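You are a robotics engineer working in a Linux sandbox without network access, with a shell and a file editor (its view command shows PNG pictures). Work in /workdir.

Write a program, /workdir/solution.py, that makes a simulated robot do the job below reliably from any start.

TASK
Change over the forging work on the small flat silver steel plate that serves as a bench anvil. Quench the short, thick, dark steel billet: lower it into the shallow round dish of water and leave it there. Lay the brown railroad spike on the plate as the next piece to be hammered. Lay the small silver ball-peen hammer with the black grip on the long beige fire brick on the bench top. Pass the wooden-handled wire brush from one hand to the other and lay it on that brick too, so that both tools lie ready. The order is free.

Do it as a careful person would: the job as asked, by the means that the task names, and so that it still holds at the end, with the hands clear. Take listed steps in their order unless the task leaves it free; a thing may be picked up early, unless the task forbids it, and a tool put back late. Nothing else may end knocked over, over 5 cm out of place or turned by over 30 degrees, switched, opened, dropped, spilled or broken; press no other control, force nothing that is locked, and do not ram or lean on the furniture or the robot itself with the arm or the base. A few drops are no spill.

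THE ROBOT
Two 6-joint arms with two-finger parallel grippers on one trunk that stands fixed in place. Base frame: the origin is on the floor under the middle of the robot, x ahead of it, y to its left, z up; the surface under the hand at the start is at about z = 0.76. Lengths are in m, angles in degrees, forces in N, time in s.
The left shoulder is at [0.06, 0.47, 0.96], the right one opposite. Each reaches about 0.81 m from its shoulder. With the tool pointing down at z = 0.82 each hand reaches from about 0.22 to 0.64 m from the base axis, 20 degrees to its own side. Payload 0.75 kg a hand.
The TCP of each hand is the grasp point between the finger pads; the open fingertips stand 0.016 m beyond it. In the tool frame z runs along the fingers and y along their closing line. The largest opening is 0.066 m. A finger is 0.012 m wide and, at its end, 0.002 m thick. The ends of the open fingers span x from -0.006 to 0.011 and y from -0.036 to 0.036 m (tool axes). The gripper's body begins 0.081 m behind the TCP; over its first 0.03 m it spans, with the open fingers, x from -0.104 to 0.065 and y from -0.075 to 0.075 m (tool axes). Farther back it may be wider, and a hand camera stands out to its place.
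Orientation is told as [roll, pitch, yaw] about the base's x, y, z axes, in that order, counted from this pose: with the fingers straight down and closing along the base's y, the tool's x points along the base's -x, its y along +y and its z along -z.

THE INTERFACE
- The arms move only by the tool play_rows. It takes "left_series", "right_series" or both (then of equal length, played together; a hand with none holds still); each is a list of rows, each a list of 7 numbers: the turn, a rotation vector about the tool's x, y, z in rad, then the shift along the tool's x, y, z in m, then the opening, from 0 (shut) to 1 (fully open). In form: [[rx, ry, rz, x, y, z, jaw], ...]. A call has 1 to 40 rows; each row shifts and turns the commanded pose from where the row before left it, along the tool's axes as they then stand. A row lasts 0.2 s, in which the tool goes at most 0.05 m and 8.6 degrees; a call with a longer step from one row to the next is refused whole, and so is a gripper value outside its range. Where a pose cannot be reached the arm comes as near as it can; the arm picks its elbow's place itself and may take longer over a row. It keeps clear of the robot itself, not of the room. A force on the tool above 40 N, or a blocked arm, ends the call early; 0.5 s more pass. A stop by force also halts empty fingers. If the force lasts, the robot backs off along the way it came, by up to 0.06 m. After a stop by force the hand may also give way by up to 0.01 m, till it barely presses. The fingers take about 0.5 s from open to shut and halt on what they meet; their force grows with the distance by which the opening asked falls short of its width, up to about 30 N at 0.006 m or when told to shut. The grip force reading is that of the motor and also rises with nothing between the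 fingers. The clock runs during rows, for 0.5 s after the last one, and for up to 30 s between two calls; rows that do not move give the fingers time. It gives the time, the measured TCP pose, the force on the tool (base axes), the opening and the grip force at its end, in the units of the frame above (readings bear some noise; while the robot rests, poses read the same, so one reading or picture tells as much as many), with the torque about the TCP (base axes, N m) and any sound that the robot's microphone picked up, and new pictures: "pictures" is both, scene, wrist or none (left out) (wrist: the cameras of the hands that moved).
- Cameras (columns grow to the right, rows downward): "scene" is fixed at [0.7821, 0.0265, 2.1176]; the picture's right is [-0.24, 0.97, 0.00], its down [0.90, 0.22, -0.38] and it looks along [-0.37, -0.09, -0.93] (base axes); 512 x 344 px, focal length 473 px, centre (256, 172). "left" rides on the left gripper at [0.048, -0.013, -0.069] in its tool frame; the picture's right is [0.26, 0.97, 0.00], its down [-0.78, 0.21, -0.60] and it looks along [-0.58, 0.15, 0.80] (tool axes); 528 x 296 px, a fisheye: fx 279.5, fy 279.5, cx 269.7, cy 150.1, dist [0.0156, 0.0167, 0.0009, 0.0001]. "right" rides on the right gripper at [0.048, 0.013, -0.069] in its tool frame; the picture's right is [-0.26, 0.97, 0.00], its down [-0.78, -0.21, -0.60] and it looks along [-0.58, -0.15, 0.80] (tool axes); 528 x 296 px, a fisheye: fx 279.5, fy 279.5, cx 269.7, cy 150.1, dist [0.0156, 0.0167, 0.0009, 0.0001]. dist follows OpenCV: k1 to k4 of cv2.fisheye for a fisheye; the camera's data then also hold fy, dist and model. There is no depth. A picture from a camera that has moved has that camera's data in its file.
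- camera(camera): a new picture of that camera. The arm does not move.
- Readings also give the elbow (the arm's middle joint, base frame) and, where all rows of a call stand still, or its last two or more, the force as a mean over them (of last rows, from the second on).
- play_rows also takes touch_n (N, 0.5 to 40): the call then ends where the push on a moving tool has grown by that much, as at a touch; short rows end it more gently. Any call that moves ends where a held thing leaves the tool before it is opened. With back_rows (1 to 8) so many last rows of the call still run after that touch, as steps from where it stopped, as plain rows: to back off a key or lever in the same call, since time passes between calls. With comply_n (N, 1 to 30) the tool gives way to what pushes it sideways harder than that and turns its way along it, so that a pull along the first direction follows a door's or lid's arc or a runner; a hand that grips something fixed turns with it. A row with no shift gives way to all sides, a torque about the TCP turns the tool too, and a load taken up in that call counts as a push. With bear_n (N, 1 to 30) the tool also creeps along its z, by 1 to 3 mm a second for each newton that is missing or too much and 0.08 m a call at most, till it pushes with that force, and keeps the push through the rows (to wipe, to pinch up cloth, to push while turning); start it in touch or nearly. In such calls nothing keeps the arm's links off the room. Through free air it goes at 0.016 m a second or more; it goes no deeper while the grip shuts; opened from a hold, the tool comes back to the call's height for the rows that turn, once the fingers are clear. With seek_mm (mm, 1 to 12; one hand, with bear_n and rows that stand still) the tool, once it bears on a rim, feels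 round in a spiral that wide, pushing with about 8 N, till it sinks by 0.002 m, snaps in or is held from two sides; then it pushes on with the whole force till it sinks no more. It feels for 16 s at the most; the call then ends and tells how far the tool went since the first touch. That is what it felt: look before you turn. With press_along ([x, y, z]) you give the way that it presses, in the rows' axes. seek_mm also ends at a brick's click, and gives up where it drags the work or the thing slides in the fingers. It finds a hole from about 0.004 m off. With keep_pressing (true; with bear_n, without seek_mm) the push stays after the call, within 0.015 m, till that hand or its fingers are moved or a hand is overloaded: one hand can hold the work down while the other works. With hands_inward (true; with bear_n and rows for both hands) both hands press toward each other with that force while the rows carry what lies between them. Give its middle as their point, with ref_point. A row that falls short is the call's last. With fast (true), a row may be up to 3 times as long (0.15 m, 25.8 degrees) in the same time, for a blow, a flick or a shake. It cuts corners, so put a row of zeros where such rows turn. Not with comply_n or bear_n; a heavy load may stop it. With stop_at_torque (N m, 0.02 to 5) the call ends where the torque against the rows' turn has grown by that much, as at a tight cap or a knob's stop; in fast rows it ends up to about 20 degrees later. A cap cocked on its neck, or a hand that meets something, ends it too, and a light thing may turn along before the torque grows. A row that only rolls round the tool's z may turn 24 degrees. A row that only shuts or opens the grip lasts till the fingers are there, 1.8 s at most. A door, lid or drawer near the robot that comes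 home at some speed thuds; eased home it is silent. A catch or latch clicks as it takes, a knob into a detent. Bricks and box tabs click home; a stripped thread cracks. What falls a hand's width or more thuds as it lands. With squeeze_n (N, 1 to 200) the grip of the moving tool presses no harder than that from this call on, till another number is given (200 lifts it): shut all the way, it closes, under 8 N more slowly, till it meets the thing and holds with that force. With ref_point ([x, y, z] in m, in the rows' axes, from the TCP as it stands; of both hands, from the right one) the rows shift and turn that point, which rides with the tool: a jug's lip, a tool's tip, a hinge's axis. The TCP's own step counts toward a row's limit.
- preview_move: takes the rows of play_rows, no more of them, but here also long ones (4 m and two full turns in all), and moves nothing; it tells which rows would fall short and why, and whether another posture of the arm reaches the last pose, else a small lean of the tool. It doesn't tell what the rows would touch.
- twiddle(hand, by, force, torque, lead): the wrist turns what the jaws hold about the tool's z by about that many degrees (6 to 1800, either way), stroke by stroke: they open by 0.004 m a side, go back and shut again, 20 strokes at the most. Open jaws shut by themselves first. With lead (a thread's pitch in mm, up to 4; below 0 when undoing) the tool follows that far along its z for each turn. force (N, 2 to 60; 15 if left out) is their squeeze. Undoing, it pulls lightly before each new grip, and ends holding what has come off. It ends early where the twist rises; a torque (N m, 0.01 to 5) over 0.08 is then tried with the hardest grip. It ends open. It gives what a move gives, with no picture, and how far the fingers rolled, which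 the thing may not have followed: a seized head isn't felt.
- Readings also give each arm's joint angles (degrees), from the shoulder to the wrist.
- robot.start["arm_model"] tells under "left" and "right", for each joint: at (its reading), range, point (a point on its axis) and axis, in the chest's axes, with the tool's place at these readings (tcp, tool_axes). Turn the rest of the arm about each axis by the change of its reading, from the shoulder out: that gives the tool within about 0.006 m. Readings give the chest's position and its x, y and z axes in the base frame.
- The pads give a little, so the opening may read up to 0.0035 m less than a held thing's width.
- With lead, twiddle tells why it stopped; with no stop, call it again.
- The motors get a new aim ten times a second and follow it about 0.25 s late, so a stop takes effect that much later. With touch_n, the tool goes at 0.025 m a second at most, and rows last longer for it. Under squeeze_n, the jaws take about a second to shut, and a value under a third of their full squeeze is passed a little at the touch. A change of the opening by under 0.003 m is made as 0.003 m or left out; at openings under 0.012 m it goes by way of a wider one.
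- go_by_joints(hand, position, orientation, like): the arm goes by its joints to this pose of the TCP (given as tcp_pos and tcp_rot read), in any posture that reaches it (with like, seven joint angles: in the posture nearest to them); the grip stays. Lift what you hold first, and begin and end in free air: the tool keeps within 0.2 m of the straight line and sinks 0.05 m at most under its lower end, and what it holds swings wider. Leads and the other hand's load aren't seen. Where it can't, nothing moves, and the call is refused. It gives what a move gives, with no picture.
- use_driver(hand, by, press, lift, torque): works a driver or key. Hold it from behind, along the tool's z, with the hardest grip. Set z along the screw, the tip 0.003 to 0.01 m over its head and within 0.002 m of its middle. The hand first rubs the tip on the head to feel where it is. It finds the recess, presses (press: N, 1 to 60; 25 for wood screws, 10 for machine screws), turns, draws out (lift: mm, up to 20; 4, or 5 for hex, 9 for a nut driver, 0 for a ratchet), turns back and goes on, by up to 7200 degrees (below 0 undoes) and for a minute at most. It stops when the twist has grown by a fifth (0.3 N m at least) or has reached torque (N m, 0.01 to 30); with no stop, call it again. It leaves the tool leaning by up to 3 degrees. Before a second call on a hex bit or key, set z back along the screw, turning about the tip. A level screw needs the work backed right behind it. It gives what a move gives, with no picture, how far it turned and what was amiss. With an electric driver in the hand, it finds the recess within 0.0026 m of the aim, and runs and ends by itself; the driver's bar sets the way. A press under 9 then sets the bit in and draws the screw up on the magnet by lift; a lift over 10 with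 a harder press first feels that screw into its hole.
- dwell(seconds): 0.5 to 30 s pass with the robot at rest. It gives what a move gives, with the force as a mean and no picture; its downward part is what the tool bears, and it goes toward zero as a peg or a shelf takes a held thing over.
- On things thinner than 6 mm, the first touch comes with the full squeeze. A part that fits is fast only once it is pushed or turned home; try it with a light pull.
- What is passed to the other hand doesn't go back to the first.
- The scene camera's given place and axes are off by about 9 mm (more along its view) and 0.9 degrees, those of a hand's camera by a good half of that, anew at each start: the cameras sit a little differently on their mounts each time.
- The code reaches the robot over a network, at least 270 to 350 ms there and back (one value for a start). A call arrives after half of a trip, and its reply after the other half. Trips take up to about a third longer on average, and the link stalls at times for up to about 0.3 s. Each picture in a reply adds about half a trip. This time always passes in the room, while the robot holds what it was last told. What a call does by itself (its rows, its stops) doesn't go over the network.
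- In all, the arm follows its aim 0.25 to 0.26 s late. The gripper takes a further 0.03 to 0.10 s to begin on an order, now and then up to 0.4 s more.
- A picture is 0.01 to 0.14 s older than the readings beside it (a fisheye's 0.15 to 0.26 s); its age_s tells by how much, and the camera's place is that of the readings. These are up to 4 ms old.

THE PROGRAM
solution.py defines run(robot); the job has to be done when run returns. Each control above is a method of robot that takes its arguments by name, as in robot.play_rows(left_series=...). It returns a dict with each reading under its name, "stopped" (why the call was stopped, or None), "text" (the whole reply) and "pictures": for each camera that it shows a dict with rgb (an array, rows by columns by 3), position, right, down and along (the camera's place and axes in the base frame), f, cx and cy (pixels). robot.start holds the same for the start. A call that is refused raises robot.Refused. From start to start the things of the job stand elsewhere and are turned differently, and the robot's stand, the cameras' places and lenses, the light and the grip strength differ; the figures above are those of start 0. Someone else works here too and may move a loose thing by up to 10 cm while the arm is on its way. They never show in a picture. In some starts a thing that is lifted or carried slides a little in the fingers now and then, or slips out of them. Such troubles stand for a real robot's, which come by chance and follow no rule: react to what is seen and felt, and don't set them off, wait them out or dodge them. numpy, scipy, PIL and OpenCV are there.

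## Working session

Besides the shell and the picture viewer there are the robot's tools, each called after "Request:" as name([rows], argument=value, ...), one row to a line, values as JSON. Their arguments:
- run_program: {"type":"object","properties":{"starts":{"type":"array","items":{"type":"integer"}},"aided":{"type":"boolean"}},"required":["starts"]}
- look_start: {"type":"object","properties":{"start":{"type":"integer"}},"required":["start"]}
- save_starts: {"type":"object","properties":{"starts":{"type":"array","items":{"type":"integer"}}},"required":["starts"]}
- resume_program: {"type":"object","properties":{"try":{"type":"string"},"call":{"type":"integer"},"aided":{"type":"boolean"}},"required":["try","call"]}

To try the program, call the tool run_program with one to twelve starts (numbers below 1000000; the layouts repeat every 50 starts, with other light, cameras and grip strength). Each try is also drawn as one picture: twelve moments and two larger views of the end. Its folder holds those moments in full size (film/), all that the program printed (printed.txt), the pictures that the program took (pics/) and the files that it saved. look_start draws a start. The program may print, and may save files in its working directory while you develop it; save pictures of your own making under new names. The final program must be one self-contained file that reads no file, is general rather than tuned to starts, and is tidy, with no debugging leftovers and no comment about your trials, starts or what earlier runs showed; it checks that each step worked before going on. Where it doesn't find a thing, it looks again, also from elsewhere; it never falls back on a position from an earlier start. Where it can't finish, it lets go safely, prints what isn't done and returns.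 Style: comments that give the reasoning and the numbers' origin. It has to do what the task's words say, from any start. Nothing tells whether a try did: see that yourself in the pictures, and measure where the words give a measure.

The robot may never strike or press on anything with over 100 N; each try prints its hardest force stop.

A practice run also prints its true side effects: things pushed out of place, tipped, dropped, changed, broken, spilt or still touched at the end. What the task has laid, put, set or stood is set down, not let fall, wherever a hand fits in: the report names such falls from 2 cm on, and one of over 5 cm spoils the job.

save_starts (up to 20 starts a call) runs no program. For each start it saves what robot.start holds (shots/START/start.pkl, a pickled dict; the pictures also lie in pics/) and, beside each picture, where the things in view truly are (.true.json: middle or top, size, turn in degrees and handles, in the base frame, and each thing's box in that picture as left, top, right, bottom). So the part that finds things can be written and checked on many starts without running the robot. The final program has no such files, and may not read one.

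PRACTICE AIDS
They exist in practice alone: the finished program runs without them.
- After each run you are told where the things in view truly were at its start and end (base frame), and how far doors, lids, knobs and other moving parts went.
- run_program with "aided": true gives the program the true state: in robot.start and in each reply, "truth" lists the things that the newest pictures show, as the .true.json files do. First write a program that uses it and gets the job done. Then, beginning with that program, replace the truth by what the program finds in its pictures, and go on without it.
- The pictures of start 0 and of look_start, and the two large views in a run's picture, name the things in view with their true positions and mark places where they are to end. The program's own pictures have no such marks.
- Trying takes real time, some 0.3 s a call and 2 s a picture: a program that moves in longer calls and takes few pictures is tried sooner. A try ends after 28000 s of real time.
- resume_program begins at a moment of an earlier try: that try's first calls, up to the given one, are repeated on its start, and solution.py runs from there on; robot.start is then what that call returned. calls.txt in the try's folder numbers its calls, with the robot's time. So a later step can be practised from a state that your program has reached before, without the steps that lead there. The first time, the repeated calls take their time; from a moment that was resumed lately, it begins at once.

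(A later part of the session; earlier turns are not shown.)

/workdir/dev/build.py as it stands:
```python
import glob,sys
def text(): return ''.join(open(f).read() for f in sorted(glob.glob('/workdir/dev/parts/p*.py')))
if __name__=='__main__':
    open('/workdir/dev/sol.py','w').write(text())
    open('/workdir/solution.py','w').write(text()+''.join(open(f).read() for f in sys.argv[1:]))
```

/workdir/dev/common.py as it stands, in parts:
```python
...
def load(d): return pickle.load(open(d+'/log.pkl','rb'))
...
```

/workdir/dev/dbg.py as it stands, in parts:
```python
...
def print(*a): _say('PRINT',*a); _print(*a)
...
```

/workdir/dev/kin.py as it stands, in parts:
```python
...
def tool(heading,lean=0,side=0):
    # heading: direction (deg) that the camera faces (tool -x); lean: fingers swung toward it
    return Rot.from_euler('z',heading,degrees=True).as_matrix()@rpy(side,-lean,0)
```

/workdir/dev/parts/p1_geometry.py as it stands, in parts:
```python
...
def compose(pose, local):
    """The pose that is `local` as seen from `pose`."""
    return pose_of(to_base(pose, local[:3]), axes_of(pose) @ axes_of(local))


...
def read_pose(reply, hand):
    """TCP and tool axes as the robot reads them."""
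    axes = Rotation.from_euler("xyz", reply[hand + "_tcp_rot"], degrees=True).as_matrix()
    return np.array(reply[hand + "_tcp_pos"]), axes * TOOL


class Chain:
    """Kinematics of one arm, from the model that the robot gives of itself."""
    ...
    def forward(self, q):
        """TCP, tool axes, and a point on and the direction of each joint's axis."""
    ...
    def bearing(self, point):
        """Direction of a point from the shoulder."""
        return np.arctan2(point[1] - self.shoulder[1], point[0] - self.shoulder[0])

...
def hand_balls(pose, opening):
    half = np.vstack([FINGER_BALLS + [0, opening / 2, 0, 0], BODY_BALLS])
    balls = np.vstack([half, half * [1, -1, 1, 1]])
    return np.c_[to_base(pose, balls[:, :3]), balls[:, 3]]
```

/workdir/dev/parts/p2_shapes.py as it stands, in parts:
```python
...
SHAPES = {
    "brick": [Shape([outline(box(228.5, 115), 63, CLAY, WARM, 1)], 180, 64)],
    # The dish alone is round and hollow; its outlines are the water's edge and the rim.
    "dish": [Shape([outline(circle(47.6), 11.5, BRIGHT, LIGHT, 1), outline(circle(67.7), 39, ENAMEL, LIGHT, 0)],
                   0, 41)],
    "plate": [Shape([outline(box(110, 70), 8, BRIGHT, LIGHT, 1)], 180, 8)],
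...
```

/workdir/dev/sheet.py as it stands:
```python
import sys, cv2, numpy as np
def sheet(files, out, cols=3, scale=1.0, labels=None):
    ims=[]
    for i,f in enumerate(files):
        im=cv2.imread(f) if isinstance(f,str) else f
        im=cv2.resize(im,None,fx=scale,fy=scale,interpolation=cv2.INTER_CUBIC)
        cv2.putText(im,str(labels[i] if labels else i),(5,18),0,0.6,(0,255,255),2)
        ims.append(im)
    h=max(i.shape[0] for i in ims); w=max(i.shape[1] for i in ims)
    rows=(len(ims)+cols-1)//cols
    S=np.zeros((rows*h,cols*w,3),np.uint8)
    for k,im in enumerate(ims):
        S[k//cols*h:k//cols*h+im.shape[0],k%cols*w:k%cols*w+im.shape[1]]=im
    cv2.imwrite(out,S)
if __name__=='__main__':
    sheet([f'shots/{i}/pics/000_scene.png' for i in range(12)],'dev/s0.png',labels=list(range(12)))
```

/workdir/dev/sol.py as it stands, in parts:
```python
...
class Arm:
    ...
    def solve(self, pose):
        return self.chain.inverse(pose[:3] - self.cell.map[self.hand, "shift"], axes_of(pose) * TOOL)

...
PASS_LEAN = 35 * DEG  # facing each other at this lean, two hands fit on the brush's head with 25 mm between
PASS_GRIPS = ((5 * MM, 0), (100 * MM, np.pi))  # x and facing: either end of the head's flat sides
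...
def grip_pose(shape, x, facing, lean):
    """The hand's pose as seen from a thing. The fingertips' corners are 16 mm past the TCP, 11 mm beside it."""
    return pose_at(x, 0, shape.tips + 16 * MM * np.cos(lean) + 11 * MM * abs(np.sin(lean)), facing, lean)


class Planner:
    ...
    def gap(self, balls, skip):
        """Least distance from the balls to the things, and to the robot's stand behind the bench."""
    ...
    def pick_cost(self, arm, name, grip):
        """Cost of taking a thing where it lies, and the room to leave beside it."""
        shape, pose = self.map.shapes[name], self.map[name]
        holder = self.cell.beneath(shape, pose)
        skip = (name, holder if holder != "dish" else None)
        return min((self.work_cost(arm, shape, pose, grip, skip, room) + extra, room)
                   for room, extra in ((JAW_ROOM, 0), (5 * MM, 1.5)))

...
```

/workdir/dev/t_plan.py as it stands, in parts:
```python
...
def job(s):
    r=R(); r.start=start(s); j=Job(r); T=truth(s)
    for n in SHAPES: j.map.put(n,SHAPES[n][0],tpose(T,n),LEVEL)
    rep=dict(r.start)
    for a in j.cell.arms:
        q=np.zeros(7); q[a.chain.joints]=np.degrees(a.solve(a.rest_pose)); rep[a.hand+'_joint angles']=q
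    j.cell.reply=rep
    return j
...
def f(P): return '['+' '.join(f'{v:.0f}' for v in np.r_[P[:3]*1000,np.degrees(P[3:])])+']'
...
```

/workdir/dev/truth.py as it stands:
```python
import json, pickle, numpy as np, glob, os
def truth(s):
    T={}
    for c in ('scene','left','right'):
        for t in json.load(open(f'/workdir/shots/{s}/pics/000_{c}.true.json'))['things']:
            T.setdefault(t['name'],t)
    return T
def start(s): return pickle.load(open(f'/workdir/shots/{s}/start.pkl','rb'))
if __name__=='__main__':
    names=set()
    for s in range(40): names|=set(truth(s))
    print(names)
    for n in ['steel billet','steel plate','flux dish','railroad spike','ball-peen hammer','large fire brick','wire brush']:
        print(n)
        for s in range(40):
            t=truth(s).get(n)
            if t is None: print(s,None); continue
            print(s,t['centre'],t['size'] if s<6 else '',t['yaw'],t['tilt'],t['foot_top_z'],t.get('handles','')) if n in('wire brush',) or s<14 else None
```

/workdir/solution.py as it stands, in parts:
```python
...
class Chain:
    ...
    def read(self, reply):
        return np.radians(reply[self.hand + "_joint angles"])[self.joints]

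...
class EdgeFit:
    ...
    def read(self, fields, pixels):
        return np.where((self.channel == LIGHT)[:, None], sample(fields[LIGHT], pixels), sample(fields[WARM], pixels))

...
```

```bash
cd /workdir/dev && grep best_p ../runs/012_start12/trace.txt; python3 - <<'EOF'
from t_plan import *
j=job(12); sh=SHAPES['brush'][0]
print(f(j.map['brush']), {n:f(j.map[n]) for n in SHAPES})
for x,fc in PASS_GRIPS:
    g=grip_pose(sh,x,fc,PASS_LEAN); H=compose(j.map['brush'],g); q=j.left.solve(H)
    print(j.plan.pick_cost(j.left,'brush',g), None if q is None else np.degrees(q), j.plan.gap(hand_balls(H,.04),['brush']))
EOF
```

```text
  3 t0   best_pick hammer (left,right) <100> -> (0.0208,right,[54 0 19 0 10 0],0.009)
 15 t0   best_pick hammer (left,right) <100> -> (0.0238,right,[54 0 19 0 10 0],0.009)
 43 t0   best_pass left right -> (2.65,left,[5 0 37 0 35 0],0.009)
 98 t0   best_pick billet (left,right) <72> -> (0.00506,left,[0 0 21 180 10 0],0.009)
106 t0   best_pick billet (left,right) <72> -> (0.00509,left,[0 0 21 180 10 0],0.009)
137 t0   best_pick spike (left,right) <150> -> (0.00989,left,[10 0 19 0 10 0],0.009)
145 t0   best_pick spike (left,right) <150> -> (0.00991,left,[10 0 19 0 10 0],0.009)
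[316 307 760 -40 0 0] {'brick': '[568 -246 760 -92 0 0]', 'dish': '[568 270 760 145 0 0]', 'plate': '[420 70 760 -90 0 0]', 'hammer': '[322 -244 760 90 0 0]', 'brush': '[316 307 760 -40 0 0]', 'spike': '[330 49 760 -90 0 0]', 'billet': '[420 70 768 -90 0 0]'}
(inf, 0.005) [  28.3    8.9  153.6  158.1   18.2 -168.8] 0.057336505400070195
(inf, 0.005) [ 35.6  47.5  74.1  -2.5  93.2 176.2] 0.04430982338488851
```

```bash
cd /workdir/dev && python3 build.py dbg.py && python3 -c "
import ast;ast.parse(open('/workdir/solution.py').read())" && awk 'length>120{print FILENAME": "FNR}' parts/*.py; rm -rf ../runs/00[3-9]* ../runs/010* ../runs/011*
```

```text
parts/p7_plan.py: 112
parts/p7_plan.py: 129
parts/p7_plan.py: 162
parts/p7_plan.py: 184
parts/p7_plan.py: 207
```

Request:
run_program(starts=[50,52,53,56,60,66,67,70,71,75,80,87], aided=true)

```text
start 50: the program ran to its end; ended at 273 s after 134 calls; force stops 1, the hardest at 40 N; side effects: none; picture: runs/013_start50/film.png
truly, at the start (base frame, m): steel billet middle [0.42, -0.08, 0.779], turned -90.0 degrees; flux dish middle [0.414, 0.101, 0.781], turned 93.0 degrees; railroad spike middle [0.337, -0.101, 0.768], turned -90.0 degrees; steel plate middle [0.42, -0.08, 0.764], turned -90.0 degrees; ball-peen hammer middle [0.31, -0.394, 0.77], turned -90.0 degrees; large fire brick middle [0.5, -0.327, 0.792], turned -124.0 degrees; wire brush middle [0.293, 0.181, 0.78], turned 96.0 degrees; right bench drawer middle [0.378, -0.42, 0.644], slid to 0.0 (shut 0.0, open 0.33); hand file middle [0.715, -0.428, 0.769], turned -91.0 degrees
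truly, at the end (base frame, m): steel billet middle [0.415, 0.107, 0.775], turned -121.0 degrees; flux dish middle [0.416, 0.107, 0.781], turned 93.0 degrees; railroad spike middle [0.428, -0.074, 0.776], turned -91.0 degrees; steel plate middle [0.418, -0.079, 0.764], turned -90.0 degrees; ball-peen hammer middle [0.459, -0.332, 0.833], turned -124.0 degrees; large fire brick middle [0.5, -0.327, 0.792], turned -124.0 degrees; wire brush middle [0.518, -0.355, 0.844], turned 48.0 degrees; steel lid middle [0.305, 0.575, 1.113], turned -90.0 degrees; oil quench can middle [0.305, 0.575, 0.93], turned -80.0 degrees
truly, parts that move: right bench drawer slides from 0 (shut) to 330 (open) mm: 0 at the start, 0 to 0 on the way, 0 at the end; wrench jaw slides from -12 (shut) to 30 (open) mm: -0 at the start, -0 to -0 on the way, -0 at the end; wrench nut turns from -1080 (shut) to 2700 (open) degrees: -0 at the start, -0 to -0 on the way, -0 at the end; box jaw tongs rein turns from -7 (shut) to 28 (open) degrees: -0.1 at the start, -0.1 to -0.1 on the way, -0.1 at the end; left bench drawer slides from 0 (shut) to 330 (open) mm: 0 at the start, 0 to 0 on the way, 0 at the end; igniter button slides from 0 (shut) to 8 (open) mm: -0 at the start, -0 to -0 on the way, -0 at the end

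start 52: the program ran to its end; ended at 687 s after 360 calls; force stops 90, the hardest at 40 N; side effects: none; picture: runs/013_start52/film.png
truly, at the start (base frame, m): steel billet middle [0.42, -0.03, 0.779], turned -90.0 degrees; flux dish middle [0.425, 0.22, 0.781], turned 7.0 degrees; railroad spike middle [0.335, -0.031, 0.768], turned -93.0 degrees; steel plate middle [0.42, -0.03, 0.764], turned -90.0 degrees; ball-peen hammer middle [0.31, -0.344, 0.77], turned -90.0 degrees; large fire brick middle [0.55, -0.313, 0.792], turned -21.0 degrees; wire brush middle [0.27, 0.1, 0.78], turned -90.0 degrees; right bench drawer middle [0.378, -0.37, 0.644], slid to 0.0 (shut 0.0, open 0.33)
truly, at the end (base frame, m): steel billet middle [0.523, 0.046, 0.771], turned -60.0 degrees; flux dish middle [0.425, 0.22, 0.781], turned 7.0 degrees; railroad spike middle [0.427, -0.022, 0.776], turned -90.0 degrees; steel plate middle [0.416, -0.031, 0.764], turned -90.0 degrees; ball-peen hammer middle [0.543, -0.272, 0.833], turned 159.0 degrees; large fire brick middle [0.55, -0.313, 0.792], turned -21.0 degrees; wire brush middle [0.566, -0.351, 0.844], turned 159.0 degrees
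truly, parts that move: right bench drawer slides from 0 (shut) to 330 (open) mm: 0 at the start, 0 to 0 on the way, 0 at the end; wrench jaw slides from -12 (shut) to 30 (open) mm: -0 at the start, -0 to -0 on the way, -0 at the end; wrench nut turns from -1080 (shut) to 2700 (open) degrees: -0 at the start, -0 to -0 on the way, -0 at the end; box jaw tongs rein turns from -7 (shut) to 28 (open) degrees: -0.1 at the start, -0.1 to -0.1 on the way, -0.1 at the end; left bench drawer slides from 0 (shut) to 330 (open) mm: 0 at the start, 0 to 0 on the way, 0 at the end
Trouble: the left hand is held up.
Trouble: the left hand is held up.
Trouble: the left hand is held up.
Trouble: the left hand is held up.
Trouble: the left hand is held up.
Trouble: the left hand is held up.
Trouble: the left hand is held up.
Trouble: the left hand is held up.
Trouble: the left hand is held up.
Trouble: the left hand is held up.
Trouble: the left hand is held up.
Trouble: the left hand is held up.
Trouble: the left hand is held up.
Trouble: the left hand is held up.
Trouble: the left hand is held up.
Trouble: the left hand is held up.
Not done: the billet isn't seen to lie on the dish.

start 53: the program ran to its end; ended at 279 s after 130 calls; force stops 0; side effects: none; picture: runs/013_start53/film.png
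truly, at the start (base frame, m): steel billet middle [0.42, 0.07, 0.779], turned -90.0 degrees; flux dish middle [0.485, 0.315, 0.781], turned -179.0 degrees; railroad spike middle [0.321, 0.059, 0.768], turned 91.0 degrees; steel plate middle [0.42, 0.07, 0.764], turned -90.0 degrees; ball-peen hammer middle [0.31, -0.244, 0.77], turned -90.0 degrees; large fire brick middle [0.52, -0.283, 0.792], turned -66.0 degrees; wire brush middle [0.27, 0.2, 0.78], turned -90.0 degrees; right bench drawer middle [0.378, -0.27, 0.644], slid to 0.0 (shut 0.0, open 0.33); pipe wrench middle [0.728, 0.215, 0.773], turned -90.0 degrees
truly, at the end (base frame, m): flux dish middle [0.488, 0.313, 0.781], turned -179.0 degrees; railroad spike middle [0.416, 0.06, 0.776], turned 90.0 degrees; steel plate middle [0.42, 0.07, 0.764], turned -90.0 degrees; ball-peen hammer middle [0.506, -0.325, 0.833], turned -66.0 degrees; large fire brick middle [0.52, -0.283, 0.792], turned -66.0 degrees; wire brush middle [0.545, -0.251, 0.844], turned -66.0 degrees
truly, parts that move: right bench drawer slides from 0 (shut) to 330 (open) mm: 0 at the start, 0 to 0 on the way, 0 at the end; wrench jaw slides from -12 (shut) to 30 (open) mm: -0 at the start, -0 to -0 on the way, -0 at the end; wrench nut turns from -1080 (shut) to 2700 (open) degrees: -0 at the start, -0 to -0 on the way, -0 at the end; left bench drawer slides from 0 (shut) to 330 (open) mm: 0 at the start, 0 to 0 on the way, 0 at the end; grinding wheel turns from 0 (shut) to 360 (open) degrees: 0 at the start, 0 to 0 on the way, 0 at the end; box jaw tongs rein turns from -7 (shut) to 28 (open) degrees: -0.1 at the start, -0.1 to -0.1 on the way, -0.1 at the end

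start 56: the program ran to its end; ended at 270 s after 128 calls; force stops 0; side effects: none; picture: runs/013_start56/film.png
truly, at the start (base frame, m): steel billet middle [0.42, 0.07, 0.779], turned -90.0 degrees; flux dish middle [0.527, 0.237, 0.781], turned 78.0 degrees; railroad spike middle [0.323, 0.109, 0.768], turned 93.0 degrees; steel plate middle [0.42, 0.07, 0.764], turned -90.0 degrees; ball-peen hammer middle [0.31, -0.244, 0.77], turned -90.0 degrees; large fire brick middle [0.545, -0.207, 0.792], turned 141.0 degrees; wire brush middle [0.27, 0.2, 0.78], turned -90.0 degrees; right bench drawer middle [0.378, -0.27, 0.644], slid to 0.0 (shut 0.0, open 0.33); pipe wrench middle [0.728, 0.215, 0.773], turned -90.0 degrees
truly, at the end (base frame, m): flux dish middle [0.53, 0.235, 0.781], turned 78.0 degrees; railroad spike middle [0.418, 0.06, 0.776], turned 90.0 degrees; steel plate middle [0.42, 0.07, 0.764], turned -90.0 degrees; ball-peen hammer middle [0.552, -0.251, 0.833], turned -39.0 degrees; large fire brick middle [0.545, -0.207, 0.792], turned 141.0 degrees; wire brush middle [0.548, -0.168, 0.844], turned -39.0 degrees
truly, parts that move: right bench drawer slides from 0 (shut) to 330 (open) mm: 0 at the start, 0 to 0 on the way, 0 at the end; wrench jaw slides from -12 (shut) to 30 (open) mm: -0 at the start, -0 to -0 on the way, -0 at the end; wrench nut turns from -1080 (shut) to 2700 (open) degrees: -0 at the start, -0 to -0 on the way, -0 at the end; box jaw tongs rein turns from -7 (shut) to 28 (open) degrees: -0.1 at the start, -0.1 to -0.1 on the way, -0.1 at the end

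start 60: the program ran to its end; ended at 330 s after 164 calls; force stops 0; side effects: none; picture: runs/013_start60/film.png
truly, at the start (base frame, m): steel billet middle [0.42, 0.02, 0.779], turned -90.0 degrees; flux dish middle [0.57, 0.174, 0.781], turned -172.0 degrees; railroad spike middle [0.337, -0.001, 0.768], turned -90.0 degrees; steel plate middle [0.42, 0.02, 0.764], turned -90.0 degrees; ball-peen hammer middle [0.31, -0.294, 0.77], turned -90.0 degrees; large fire brick middle [0.508, -0.28, 0.792], turned 126.0 degrees; wire brush middle [0.26, 0.064, 0.78], turned -92.0 degrees; pipe wrench middle [0.728, 0.165, 0.773], turned -90.0 degrees
truly, at the end (base frame, m): flux dish middle [0.569, 0.175, 0.781], turned -172.0 degrees; railroad spike middle [0.425, 0.021, 0.776], turned -90.0 degrees; steel plate middle [0.42, 0.02, 0.764], turned -90.0 degrees; ball-peen hammer middle [0.501, -0.319, 0.833], turned -55.0 degrees; large fire brick middle [0.508, -0.28, 0.792], turned 126.0 degrees; wire brush middle [0.551, -0.273, 0.844], turned 120.0 degrees
truly, parts that move: right bench drawer slides from 0 (shut) to 330 (open) mm: 0 at the start, 0 to 0 on the way, 0 at the end; wrench jaw slides from -12 (shut) to 30 (open) mm: -0 at the start, -0 to -0 on the way, -0 at the end; wrench nut turns from -1080 (shut) to 2700 (open) degrees: -0 at the start, -0 to -0 on the way, -0 at the end; left bench drawer slides from 0 (shut) to 330 (open) mm: 0 at the start, 0 to 0 on the way, 0 at the end; box jaw tongs rein turns from -7 (shut) to 28 (open) degrees: -0.1 at the start, -0.1 to -0.1 on the way, -0.1 at the end
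Trouble: the fingers don't get round the brush.

start 66: the program ran to its end; ended at 383 s after 175 calls; force stops 18, the hardest at 40 N; side effects: none; picture: runs/013_start66/film.png
truly, at the start (base frame, m): steel billet middle [0.42, -0.08, 0.779], turned -90.0 degrees; flux dish middle [0.46, 0.179, 0.781], turned 164.0 degrees; railroad spike middle [0.292, -0.168, 0.768], turned 39.0 degrees; steel plate middle [0.42, -0.08, 0.764], turned -90.0 degrees; ball-peen hammer middle [0.31, -0.394, 0.77], turned -90.0 degrees; large fire brick middle [0.544, -0.322, 0.792], turned -79.0 degrees; wire brush middle [0.249, 0.102, 0.78], turned -89.0 degrees; pipe wrench middle [0.728, 0.065, 0.773], turned -90.0 degrees
truly, at the end (base frame, m): steel billet middle [0.32, -0.054, 0.771], turned -119.0 degrees; flux dish middle [0.46, 0.179, 0.781], turned 164.0 degrees; railroad spike middle [0.416, -0.08, 0.776], turned 89.0 degrees; steel plate middle [0.42, -0.08, 0.764], turned -90.0 degrees; ball-peen hammer middle [0.519, -0.355, 0.833], turned -81.0 degrees; large fire brick middle [0.544, -0.322, 0.792], turned -79.0 degrees; wire brush middle [0.577, -0.293, 0.844], turned -87.0 degrees; steel lid middle [0.305, 0.575, 1.113], turned -90.0 degrees; oil quench can middle [0.305, 0.575, 0.93], turned -80.0 degrees
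truly, parts that move: right bench drawer slides from 0 (shut) to 330 (open) mm: 0 at the start, 0 to 0 on the way, 0 at the end; wrench jaw slides from -12 (shut) to 30 (open) mm: -0 at the start, -0 to -0 on the way, -0 at the end; wrench nut turns from -1080 (shut) to 2700 (open) degrees: -0 at the start, -0 to -0 on the way, -0 at the end; box jaw tongs rein turns from -7 (shut) to 28 (open) degrees: -0.1 at the start, -0.1 to -0.1 on the way, -0.1 at the end; left bench drawer slides from 0 (shut) to 330 (open) mm: 0 at the start, 0 to 0 on the way, 0 at the end
Trouble: the left hand is held up.
Trouble: the left hand is held up.
Trouble: the left hand is held up.
Trouble: the billet isn't where it was.
Trouble: the billet isn't where it was.
Trouble: the billet isn't where it was.
Trouble: the billet isn't where it was.
Trouble: the billet isn't where it was.
Trouble: the billet isn't where it was.
Not done: the billet isn't seen to lie on the dish.

start 67: the program ran to its end; ended at 281 s after 137 calls; force stops 0; side effects: none; picture: runs/013_start67/film.png
truly, at the start (base frame, m): steel billet middle [0.42, -0.03, 0.779], turned -90.0 degrees; flux dish middle [0.515, 0.14, 0.781], turned -111.0 degrees; railroad spike middle [0.288, -0.13, 0.768], turned 32.0 degrees; steel plate middle [0.42, -0.03, 0.764], turned -90.0 degrees; ball-peen hammer middle [0.31, -0.344, 0.77], turned -90.0 degrees; large fire brick middle [0.514, -0.314, 0.792], turned 9.0 degrees; wire brush middle [0.265, 0.183, 0.78], turned 84.0 degrees; right bench drawer middle [0.378, -0.37, 0.644], slid to 0.0 (shut 0.0, open 0.33); wrench jaw middle [0.738, -0.068, 0.777], slid to -0.0 (shut -0.012, open 0.03); hand file middle [0.715, -0.378, 0.769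], turned -91.0 degrees
truly, at the end (base frame, m): steel billet middle [0.519, 0.139, 0.775], turned -74.0 degrees; flux dish middle [0.516, 0.139, 0.781], turned -111.0 degrees; railroad spike middle [0.417, -0.03, 0.776], turned 90.0 degrees; steel plate middle [0.42, -0.03, 0.764], turned -90.0 degrees; ball-peen hammer middle [0.493, -0.281, 0.833], turned -172.0 degrees; large fire brick middle [0.514, -0.314, 0.792], turned 9.0 degrees; wire brush middle [0.507, -0.346, 0.844], turned 10.0 degrees
truly, parts that move: right bench drawer slides from 0 (shut) to 330 (open) mm: 0 at the start, 0 to 0 on the way, 0 at the end; wrench jaw slides from -12 (shut) to 30 (open) mm: -0 at the start, -0 to -0 on the way, -0 at the end; wrench nut turns from -1080 (shut) to 2700 (open) degrees: -0 at the start, -0 to -0 on the way, -0 at the end; box jaw tongs rein turns from -7 (shut) to 28 (open) degrees: -0.1 at the start, -0.1 to -0.1 on the way, -0.1 at the end; left bench drawer slides from 0 (shut) to 330 (open) mm: 0 at the start, 0 to 0 on the way, 0 at the end

start 70: the program ran to its end; ended at 294 s after 142 calls; force stops 0; side effects: none; picture: runs/013_start70/film.png
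truly, at the start (base frame, m): steel billet middle [0.42, 0.02, 0.779], turned -90.0 degrees; flux dish middle [0.397, 0.219, 0.781], turned -38.0 degrees; railroad spike middle [0.337, -0.001, 0.768], turned -90.0 degrees; steel plate middle [0.42, 0.02, 0.764], turned -90.0 degrees; ball-peen hammer middle [0.31, -0.294, 0.77], turned -90.0 degrees; large fire brick middle [0.518, -0.287, 0.792], turned -58.0 degrees; wire brush middle [0.27, 0.15, 0.78], turned -90.0 degrees; pipe wrench middle [0.728, 0.165, 0.773], turned -90.0 degrees; wrench nut middle [0.753, 0.035, 0.777], turned to -0.0 degrees (shut -1080.0, open 2700.0); wrench jaw middle [0.738, -0.018, 0.777], slid to -0.0 (shut -0.012, open 0.03)
truly, at the end (base frame, m): flux dish middle [0.402, 0.215, 0.781], turned -37.0 degrees; railroad spike middle [0.432, 0.02, 0.776], turned -90.0 degrees; steel plate middle [0.421, 0.019, 0.764], turned -90.0 degrees; ball-peen hammer middle [0.507, -0.33, 0.833], turned -59.0 degrees; large fire brick middle [0.518, -0.287, 0.792], turned -58.0 degrees; wire brush middle [0.558, -0.29, 0.844], turned 116.0 degrees
truly, parts that move: wrench nut turns from -1080 (shut) to 2700 (open) degrees: -0 at the start, -0 to -0 on the way, -0 at the end; wrench jaw slides from -12 (shut) to 30 (open) mm: -0 at the start, -0 to -0 on the way, -0 at the end; right bench drawer slides from 0 (shut) to 330 (open) mm: 0 at the start, 0 to 0 on the way, 0 at the end; left bench drawer slides from 0 (shut) to 330 (open) mm: 0 at the start, 0 to 0 on the way, 0 at the end; box jaw tongs rein turns from -7 (shut) to 28 (open) degrees: -0.1 at the start, -0.1 to -0.1 on the way, -0.1 at the end

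start 71: the program ran to its end; ended at 276 s after 139 calls; force stops 0; side effects: none; picture: runs/013_start71/film.png
truly, at the start (base frame, m): steel billet middle [0.42, 0.02, 0.779], turned -90.0 degrees; flux dish middle [0.39, 0.285, 0.781], turned 78.0 degrees; railroad spike middle [0.33, -0.04, 0.768], turned -91.0 degrees; steel plate middle [0.42, 0.02, 0.764], turned -90.0 degrees; ball-peen hammer middle [0.31, -0.294, 0.77], turned -90.0 degrees; large fire brick middle [0.543, -0.232, 0.792], turned -71.0 degrees; wire brush middle [0.27, 0.15, 0.78], turned -90.0 degrees; right bench drawer middle [0.378, -0.32, 0.644], slid to 0.0 (shut 0.0, open 0.33)
truly, at the end (base frame, m): flux dish middle [0.392, 0.282, 0.781], turned 77.0 degrees; railroad spike middle [0.431, 0.02, 0.776], turned -90.0 degrees; steel plate middle [0.42, 0.02, 0.764], turned -90.0 degrees; ball-peen hammer middle [0.523, -0.268, 0.833], turned -72.0 degrees; large fire brick middle [0.543, -0.232, 0.792], turned -71.0 degrees; wire brush middle [0.572, -0.199, 0.844], turned -79.0 degrees
truly, parts that move: right bench drawer slides from 0 (shut) to 330 (open) mm: 0 at the start, 0 to 0 on the way, 0 at the end; wrench jaw slides from -12 (shut) to 30 (open) mm: -0 at the start, -0 to -0 on the way, -0 at the end; wrench nut turns from -1080 (shut) to 2700 (open) degrees: -0 at the start, -0 to -0 on the way, -0 at the end; box jaw tongs rein turns from -7 (shut) to 28 (open) degrees: -0.1 at the start, -0.1 to -0.1 on the way, -0.1 at the end; left bench drawer slides from 0 (shut) to 330 (open) mm: 0 at the start, 0 to 0 on the way, 0 at the end

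start 75: the program ran to its end; ended at 339 s after 163 calls; force stops 10, the hardest at 40 N; side effects: none; picture: runs/013_start75/film.png
truly, at the start (base frame, m): steel billet middle [0.42, -0.03, 0.779], turned -90.0 degrees; flux dish middle [0.421, 0.201, 0.781], turned -113.0 degrees; railroad spike middle [0.342, -0.121, 0.768], turned 84.0 degrees; steel plate middle [0.42, -0.03, 0.764], turned -90.0 degrees; ball-peen hammer middle [0.31, -0.344, 0.77], turned -90.0 degrees; large fire brick middle [0.558, -0.231, 0.792], turned -38.0 degrees; wire brush middle [0.254, 0.222, 0.78], turned -92.0 degrees
truly, at the end (base frame, m): steel billet middle [0.425, 0.197, 0.775], turned -60.0 degrees; flux dish middle [0.425, 0.197, 0.781], turned -113.0 degrees; railroad spike middle [0.416, -0.032, 0.776], turned 90.0 degrees; steel plate middle [0.42, -0.03, 0.764], turned -90.0 degrees; ball-peen hammer middle [0.561, -0.277, 0.833], turned -38.0 degrees; large fire brick middle [0.558, -0.231, 0.792], turned -38.0 degrees; wire brush middle [0.595, -0.222, 0.844], turned 136.0 degrees
truly, parts that move: right bench drawer slides from 0 (shut) to 330 (open) mm: 0 at the start, 0 to 0 on the way, 0 at the end; wrench jaw slides from -12 (shut) to 30 (open) mm: -0 at the start, -0 to -0 on the way, -0 at the end; wrench nut turns from -1080 (shut) to 2700 (open) degrees: -0 at the start, -0 to -0 on the way, -0 at the end; box jaw tongs rein turns from -7 (shut) to 28 (open) degrees: -0.1 at the start, -0.1 to -0.1 on the way, -0.1 at the end; left bench drawer slides from 0 (shut) to 330 (open) mm: 0 at the start, 0 to 0 on the way, 0 at the end
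Trouble: the left hand is held up.
Trouble: the left hand is held up.

start 80: the program ran to its end; ended at 410 s after 185 calls; force stops 9, the hardest at 40 N; side effects: none; picture: runs/013_start80/film.png
truly, at the start (base frame, m): steel billet middle [0.42, -0.08, 0.779], turned -90.0 degrees; flux dish middle [0.399, 0.085, 0.781], turned -14.0 degrees; railroad spike middle [0.337, -0.101, 0.768], turned -90.0 degrees; steel plate middle [0.42, -0.08, 0.764], turned -90.0 degrees; ball-peen hammer middle [0.31, -0.394, 0.77], turned -90.0 degrees; large fire brick middle [0.488, -0.289, 0.792], turned 128.0 degrees; wire brush middle [0.267, 0.15, 0.78], turned 89.0 degrees
truly, at the end (base frame, m): steel billet middle [0.406, 0.076, 0.775], turned -76.0 degrees; flux dish middle [0.405, 0.076, 0.781], turned -14.0 degrees; railroad spike middle [0.416, -0.085, 0.776], turned 83.0 degrees; steel plate middle [0.42, -0.08, 0.764], turned -90.0 degrees; ball-peen hammer middle [0.482, -0.333, 0.833], turned -52.0 degrees; large fire brick middle [0.488, -0.289, 0.792], turned 128.0 degrees; wire brush middle [0.504, -0.255, 0.844], turned -51.0 degrees; oil quench can middle [0.305, 0.575, 0.93], turned -80.0 degrees
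truly, parts that move: right bench drawer slides from 0 (shut) to 330 (open) mm: 0 at the start, 0 to 0 on the way, 0 at the end; wrench jaw slides from -12 (shut) to 30 (open) mm: -0 at the start, -0 to -0 on the way, -0 at the end; wrench nut turns from -1080 (shut) to 2700 (open) degrees: -0 at the start, -0 to -0 on the way, -0 at the end; box jaw tongs rein turns from -7 (shut) to 28 (open) degrees: -0.1 at the start, -0.1 to -0.1 on the way, -0.1 at the end; left bench drawer slides from 0 (shut) to 330 (open) mm: 0 at the start, 0 to 0 on the way, 0 at the end; igniter button slides from 0 (shut) to 8 (open) mm: -0 at the start, -0 to -0 on the way, -0 at the end; forge door turns from 0 (shut) to 100 (open) degrees: 0 at the start, 0 to 0 on the way, 0 at the end

start 87: the program ran to its end; ended at 319 s after 151 calls; force stops 0; side effects: none; picture: runs/013_start87/film.png
truly, at the start (base frame, m): steel billet middle [0.47, -0.08, 0.779], turned -90.0 degrees; flux dish middle [0.573, 0.156, 0.781], turned -116.0 degrees; railroad spike middle [0.387, -0.101, 0.768], turned -90.0 degrees; steel plate middle [0.47, -0.08, 0.764], turned -90.0 degrees; ball-peen hammer middle [0.36, -0.394, 0.77], turned -90.0 degrees; large fire brick middle [0.588, -0.251, 0.792], turned -19.0 degrees; wire brush middle [0.313, 0.069, 0.78], turned 78.0 degrees; right bench drawer middle [0.428, -0.42, 0.644], slid to 0.0 (shut 0.0, open 0.33)
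truly, at the end (base frame, m): steel billet middle [0.578, 0.153, 0.775], turned -44.0 degrees; flux dish middle [0.577, 0.153, 0.781], turned -116.0 degrees; railroad spike middle [0.481, -0.072, 0.776], turned -91.0 degrees; steel plate middle [0.471, -0.079, 0.764], turned -90.0 degrees; ball-peen hammer middle [0.606, -0.293, 0.833], turned -19.0 degrees; large fire brick middle [0.588, -0.251, 0.792], turned -19.0 degrees; wire brush middle [0.583, -0.217, 0.844], turned -19.0 degrees; steel lid middle [0.355, 0.575, 1.113], turned -90.0 degrees
truly, parts that move: right bench drawer slides from 0 (shut) to 330 (open) mm: 0 at the start, 0 to 0 on the way, 0 at the end; wrench jaw slides from -12 (shut) to 30 (open) mm: -0 at the start, -0 to -0 on the way, -0 at the end; wrench nut turns from -1080 (shut) to 2700 (open) degrees: -0 at the start, -0 to -0 on the way, -0 at the end; box jaw tongs rein turns from -7 (shut) to 28 (open) degrees: -0.1 at the start, -0.1 to -0.1 on the way, -0.1 at the end; left bench drawer slides from 0 (shut) to 330 (open) mm: 0 at the start, 0 to 0 on the way, 0 at the end; forge door turns from 0 (shut) to 100 (open) degrees: 0 at the start, 0 to 0 on the way, 0 at the end
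```

```bash
cd /workdir/dev && cat > t_stop.py <<'EOF'
from common import *
def jac(ch,q):
    at,ax,P,D=ch.forward(q); return np.c_[np.cross(D,at-P),D].T
L=load('../runs/'+sys.argv[1]); h=sys.argv[4] if len(sys.argv)>4 else 'left'; ch=Chain(L[0][1],h)
for i in range(int(sys.argv[2]),int(sys.argv[3])):
    r=L[i][1]
    if L[i][0]!='play_rows' or h+'_series' not in r['args']: continue
    q=ch.read(r); t=jac(ch,q).T@np.r_[r[h+'_wrist_force'],r[h+'_ft_torque']]
    rows=np.array(r['args'][h+'_series']); tcp,tool=read_pose(L[i-1][1],h); sh=rows[:,3:6]@tool.T; b=ch.bearing(tcp); rad=np.array([np.cos(b),np.sin(b),0])
    k=int(r['stopped'].split('row ')[1].split()[0]) if r['stopped'] else 0
    print(i,f'stop{k}' if k else '     ',np.degrees(q[1:4]),'tcp',np.round(np.array(r[h+'_tcp_pos'])*1000).astype(int),'F',r[h+'_wrist_force'],'tau',np.round(t[1:3],1).tolist(),'rows(rad,z)',[(int(v@rad*1000),int(v[2]*1000)) for v in sh[:5]],len(rows))
EOF
grep -n "grasp left billet" ../runs/013_start{52,66,75,80}/trace.txt; python3 t_stop.py 013_start52 100 125;  python3 t_stop.py 013_start66 95 130
```

```text
../runs/013_start52/trace.txt:65: 86 t0 > grasp left billet [0 0 22 0 28 0]
../runs/013_start52/trace.txt:106:122 t0 > grasp left billet [0 0 22 0 28 0]
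../runs/013_start52/trace.txt:142:154 t0 > grasp left billet [0 0 22 0 28 0]
../runs/013_start52/trace.txt:179:188 t0 > grasp left billet [0 0 22 0 28 0]
../runs/013_start52/trace.txt:232:231 t0 > grasp left billet [0 0 22 0 28 0]
../runs/013_start52/trace.txt:282:267 t0 > grasp left billet [0 0 22 0 28 0]
../runs/013_start52/trace.txt:313:297 t0 > grasp left billet [0 0 22 0 28 0]
../runs/013_start66/trace.txt:63: 85 t0 > grasp left billet [0 0 22 0 35 0]
../runs/013_start75/trace.txt:67: 88 t0 > grasp left billet [0 0 22 0 28 0]
../runs/013_start75/trace.txt:106:120 t0 > grasp left billet [0 0 21 0 10 0]
../runs/013_start80/trace.txt:95:126 t0 > grasp left billet [7 0 22 180 35 0]
100 stop5 [48.2 66.  19.6] tcp [481  34 811] F [-3.7, 2.9, -2.7] tau [2.3, 2.3] rows(rad,z) [(4, 32), (5, 32), (6, -7), (6, -7), (6, -7)] 7
101       [46.5 66.6 20. ] tcp [482  32 826] F [11.6, -10.4, -12.1] tau [4.9, -0.8] rows(rad,z) [(8, 39), (0, 0), (0, 0)] 3
102       [46.4 66.6 19.8] tcp [482  32 827] F [0.8, -1.9, -8.1] tau [4.4, 2.0] rows(rad,z) [(-2, -10), (0, 0), (0, 0)] 3
103       [46.4 65.7 19.2] tcp [483  32 831] F [-13.7, 11.9, -3.0] tau [3.9, 6.1] rows(rad,z) [(-1, -11), (0, 0), (0, 0)] 3
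104       [47.2 65.8 19.3] tcp [483  32 822] F [0.8, -0.4, 2.7] tau [-1.4, -0.8] rows(rad,z) [(-2, -14), (0, 0), (0, 0)] 3
105       [47.3 67.9 17.7] tcp [524  53 818] F [4.6, -3.1, -0.2] tau [-0.3, -1.2] rows(rad,z) [(8, 0), (8, 0), (0, 0), (0, 0)] 4
106       [47.9 68.2 18.2] tcp [525  53 811] F [1.6, -1.7, 1.3] tau [-0.8, -0.8] rows(rad,z) [(0, -11), (0, 0), (0, 0)] 3
107       [48.7 68.3 17.9] tcp [525  55 803] F [1.7, -0.6, 1.5] tau [-0.8, -0.6] rows(rad,z) [(-1, -8), (0, 0), (0, 0)] 3
108       [50.9 68.3 18.8] tcp [527  53 784] F [-15.9, 14.9, 9.2] tau [-1.7, 3.9] rows(rad,z) [(0, -5), (0, -5), (0, -5), (0, -5), (0, -5)] 7
109       [51.2 67.9 18.9] tcp [529  52 784] F [-15.2, 13.4, 13.7] tau [-4.5, 2.1] rows(rad,z) [(0, -4), (0, -4), (0, 0), (0, 0)] 4
110       [51.1 68.1 19.2] tcp [529  51 784] F [5.7, -4.4, -3.1] tau [0.5, -1.4] rows(rad,z) [(1, 17), (2, 7), (0, 0), (0, 0)] 4
111       [51.1 68.2 19.9] tcp [528  50 783] F [11.7, -9.9, -2.3] tau [-0.8, -3.6] rows(rad,z) [(0, 0), (0, 0), (0, 0)] 3
112       [46.3 68.  17.2] tcp [523  53 826] F [0.5, -0.2, -8.8] tau [5.1, 2.7] rows(rad,z) [(0, 12), (0, 12), (0, 12), (0, 12), (0, 12)] 7
113       [-21.1 119.2   0.7] tcp [  85  223 1019] F [2.6, -13.6, 2.7] tau [-0.3, -4.6] rows(rad,z) [(-21, 9), (-22, 9), (-23, 8), (-24, 8), (-24, 8)] 19
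95 stop3 [58.5 47.5 23.6] tcp [401 -64 803] F [-18.5, 23.0, -1.2] tau [5.1, 7.9] rows(rad,z) [(2, 25), (3, 24), (-8, 0), (-7, 1), (-7, 1)] 10
96 stop3 [58.4 49.4 24. ] tcp [395 -60 794] F [-18.4, 21.0, -2.1] tau [5.7, 8.0] rows(rad,z) [(2, 26), (4, 25), (-6, 2), (-6, 3), (-6, 3)] 10
97 stop4 [58.4 48.6 23.2] tcp [391 -57 796] F [-18.1, 20.9, -2.9] tau [6.0, 8.2] rows(rad,z) [(6, 39), (7, 39), (-6, 0), (-6, 0), (-5, 0)] 11
98 stop4 [58.4 47.9 22.5] tcp [388 -52 799] F [-17.0, 20.9, -2.8] tau [5.7, 7.8] rows(rad,z) [(6, 39), (8, 39), (-5, 0), (-5, 0), (-5, 0)] 11
99 stop4 [58.4 47.5 21.6] tcp [383 -47 799] F [-17.8, 20.1, -3.8] tau [6.4, 8.1] rows(rad,z) [(6, 39), (7, 39), (-4, -1), (-4, -1), (-4, 0)] 11
100 stop6 [58.4 44.1 20.6] tcp [384 -46 815] F [-9.3, 11.0, -2.9] tau [3.6, 4.3] rows(rad,z) [(6, 28), (7, 28), (0, 8), (0, 8), (0, 0)] 6
101 stop3 [58.3 45.2 20.4] tcp [383 -45 810] F [-6.9, 8.5, -2.0] tau [2.5, 3.1] rows(rad,z) [(5, 28), (7, 28), (0, 0), (0, 0)] 4
102 stop5 [58.3 43.5 19.9] tcp [383 -44 818] F [-6.6, 8.1, -3.4] tau [3.4, 3.5] rows(rad,z) [(6, 39), (8, 39), (0, -8), (0, -8), (0, 0)] 6
103 stop4 [58.4 40.8 19.3] tcp [383 -43 831] F [-13.9, 17.5, -3.6] tau [4.8, 6.2] rows(rad,z) [(6, 39), (7, 39), (0, -8), (0, -8), (0, -8)] 7
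104 stop5 [58.5 37.2 18.6] tcp [385 -44 848] F [-13.3, 16.5, -4.1] tau [4.7, 5.8] rows(rad,z) [(6, 39), (7, 39), (0, -9), (0, -9), (0, -9)] 8
105 stop3 [58.3 41.4 19.1] tcp [380 -40 828] F [-15.7, 19.1, -5.2] tau [6.2, 7.3] rows(rad,z) [(9, 44), (-3, -3), (-3, -3), (-3, -2), (-3, -2)] 10
106 stop3 [58.2 42.7 19.8] tcp [378 -43 823] F [-11.5, 14.1, -4.2] tau [5.1, 5.8] rows(rad,z) [(10, 47), (-2, -1), (-2, 0), (-2, 0), (-1, 0)] 10
107 stop4 [58.2 39.3 19.1] tcp [380 -44 840] F [-20.4, 25.5, -4.5] tau [6.4, 8.6] rows(rad,z) [(6, 39), (7, 39), (-3, -5), (-3, -4), (-3, -4)] 11
108       [44.4 68.5 37.5] tcp [324 -54 852] F [17.3, -23.3, -9.5] tau [2.6, -4.8] rows(rad,z) [(6, 39), (7, 39), (-3, -6), (-3, -6), (-3, -5)] 12
109       [44.3 69.8 38.9] tcp [325 -57 848] F [6.5, -8.8, -1.2] tau [-0.3, -2.5] rows(rad,z) [(0, -8), (0, -8), (0, -8), (0, 0), (0, 0)] 5
110       [48.5 70.  40.2] tcp [317 -50 807] F [1.4, -1.7, 0.9] tau [-1.0, -1.1] rows(rad,z) [(-6, -24), (-5, -25), (0, 0), (0, 0)] 4
111       [49.2 70.2 40. ] tcp [315 -47 798] F [-1.5, 0.9, 1.5] tau [-0.6, 0.1] rows(rad,z) [(-3, -8), (0, 0), (0, 0)] 3
112       [51.5 70.  41.6] tcp [315 -49 779] F [-9.9, 15.6, 11.2] tau [-2.6, 3.1] rows(rad,z) [(0, -5), (0, -5), (0, -5), (0, -5), (0, -5)] 7
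113       [52.  69.3 42.5] tcp [316 -53 779] F [-12.5, 20.4, 15.8] tau [-4.7, 2.9] rows(rad,z) [(0, -3), (0, -3), (0, 0), (0, 0)] 4
114       [52.1 69.2 42.6] tcp [317 -54 779] F [-0.4, -0.7, -1.2] tau [0.8, 0.4] rows(rad,z) [(5, 16), (2, 8), (0, 0), (0, 0)] 4
115       [52.  69.2 42.7] tcp [318 -54 779] F [-1.9, 1.0, -2.3] tau [1.5, 1.1] rows(rad,z) [(0, 0), (0, 0), (0, 0)] 3
116       [47.1 69.2 39.9] tcp [315 -50 824] F [0.5, -2.3, -8.5] tau [4.3, 1.8] rows(rad,z) [(0, 11), (0, 11), (0, 11), (0, 11), (0, 11)] 7
117       [-19.7 118.1  -2.1] tcp [  92  221 1019] F [2.6, -11.8, 2.7] tau [-0.3, -4.0] rows(rad,z) [(-12, 8), (-14, 9), (-16, 9), (-17, 9), (-19, 8)] 19Traceback (most recent call last):
  File "/workdir/dev/t_stop.py", line 9, in <module>
    rows=np.array(r['args'][h+'_series']); tcp,tool=read_pose(L[i-1][1],h); sh=rows[:,3:6]@tool.T; b=ch.bearing(tcp); rad=np.array([np.cos(b),np.sin(b),0])
                                                    ~~~~~~~~~^^^^^^^^^^^^^
  File "/workdir/dev/sol.py", line 75, in read_pose
    axes = Rotation.from_euler("xyz", reply[hand + "_tcp_rot"], degrees=True).as_matrix()
                                      ~~~~~^^^^^^^^^^^^^^^^^^^
KeyError: 'left_tcp_rot'
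Traceback (most recent call last):
  File "/workdir/dev/t_stop.py", line 9, in <module>
    rows=np.array(r['args'][h+'_series']); tcp,tool=read_pose(L[i-1][1],h); sh=rows[:,3:6]@tool.T; b=ch.bearing(tcp); rad=np.array([np.cos(b),np.sin(b),0])
                                                    ~~~~~~~~~^^^^^^^^^^^^^
  File "/workdir/dev/sol.py", line 75, in read_pose
    axes = Rotation.from_euler("xyz", reply[hand + "_tcp_rot"], degrees=True).as_matrix()
                                      ~~~~~^^^^^^^^^^^^^^^^^^^
KeyError: 'left_tcp_rot'
```

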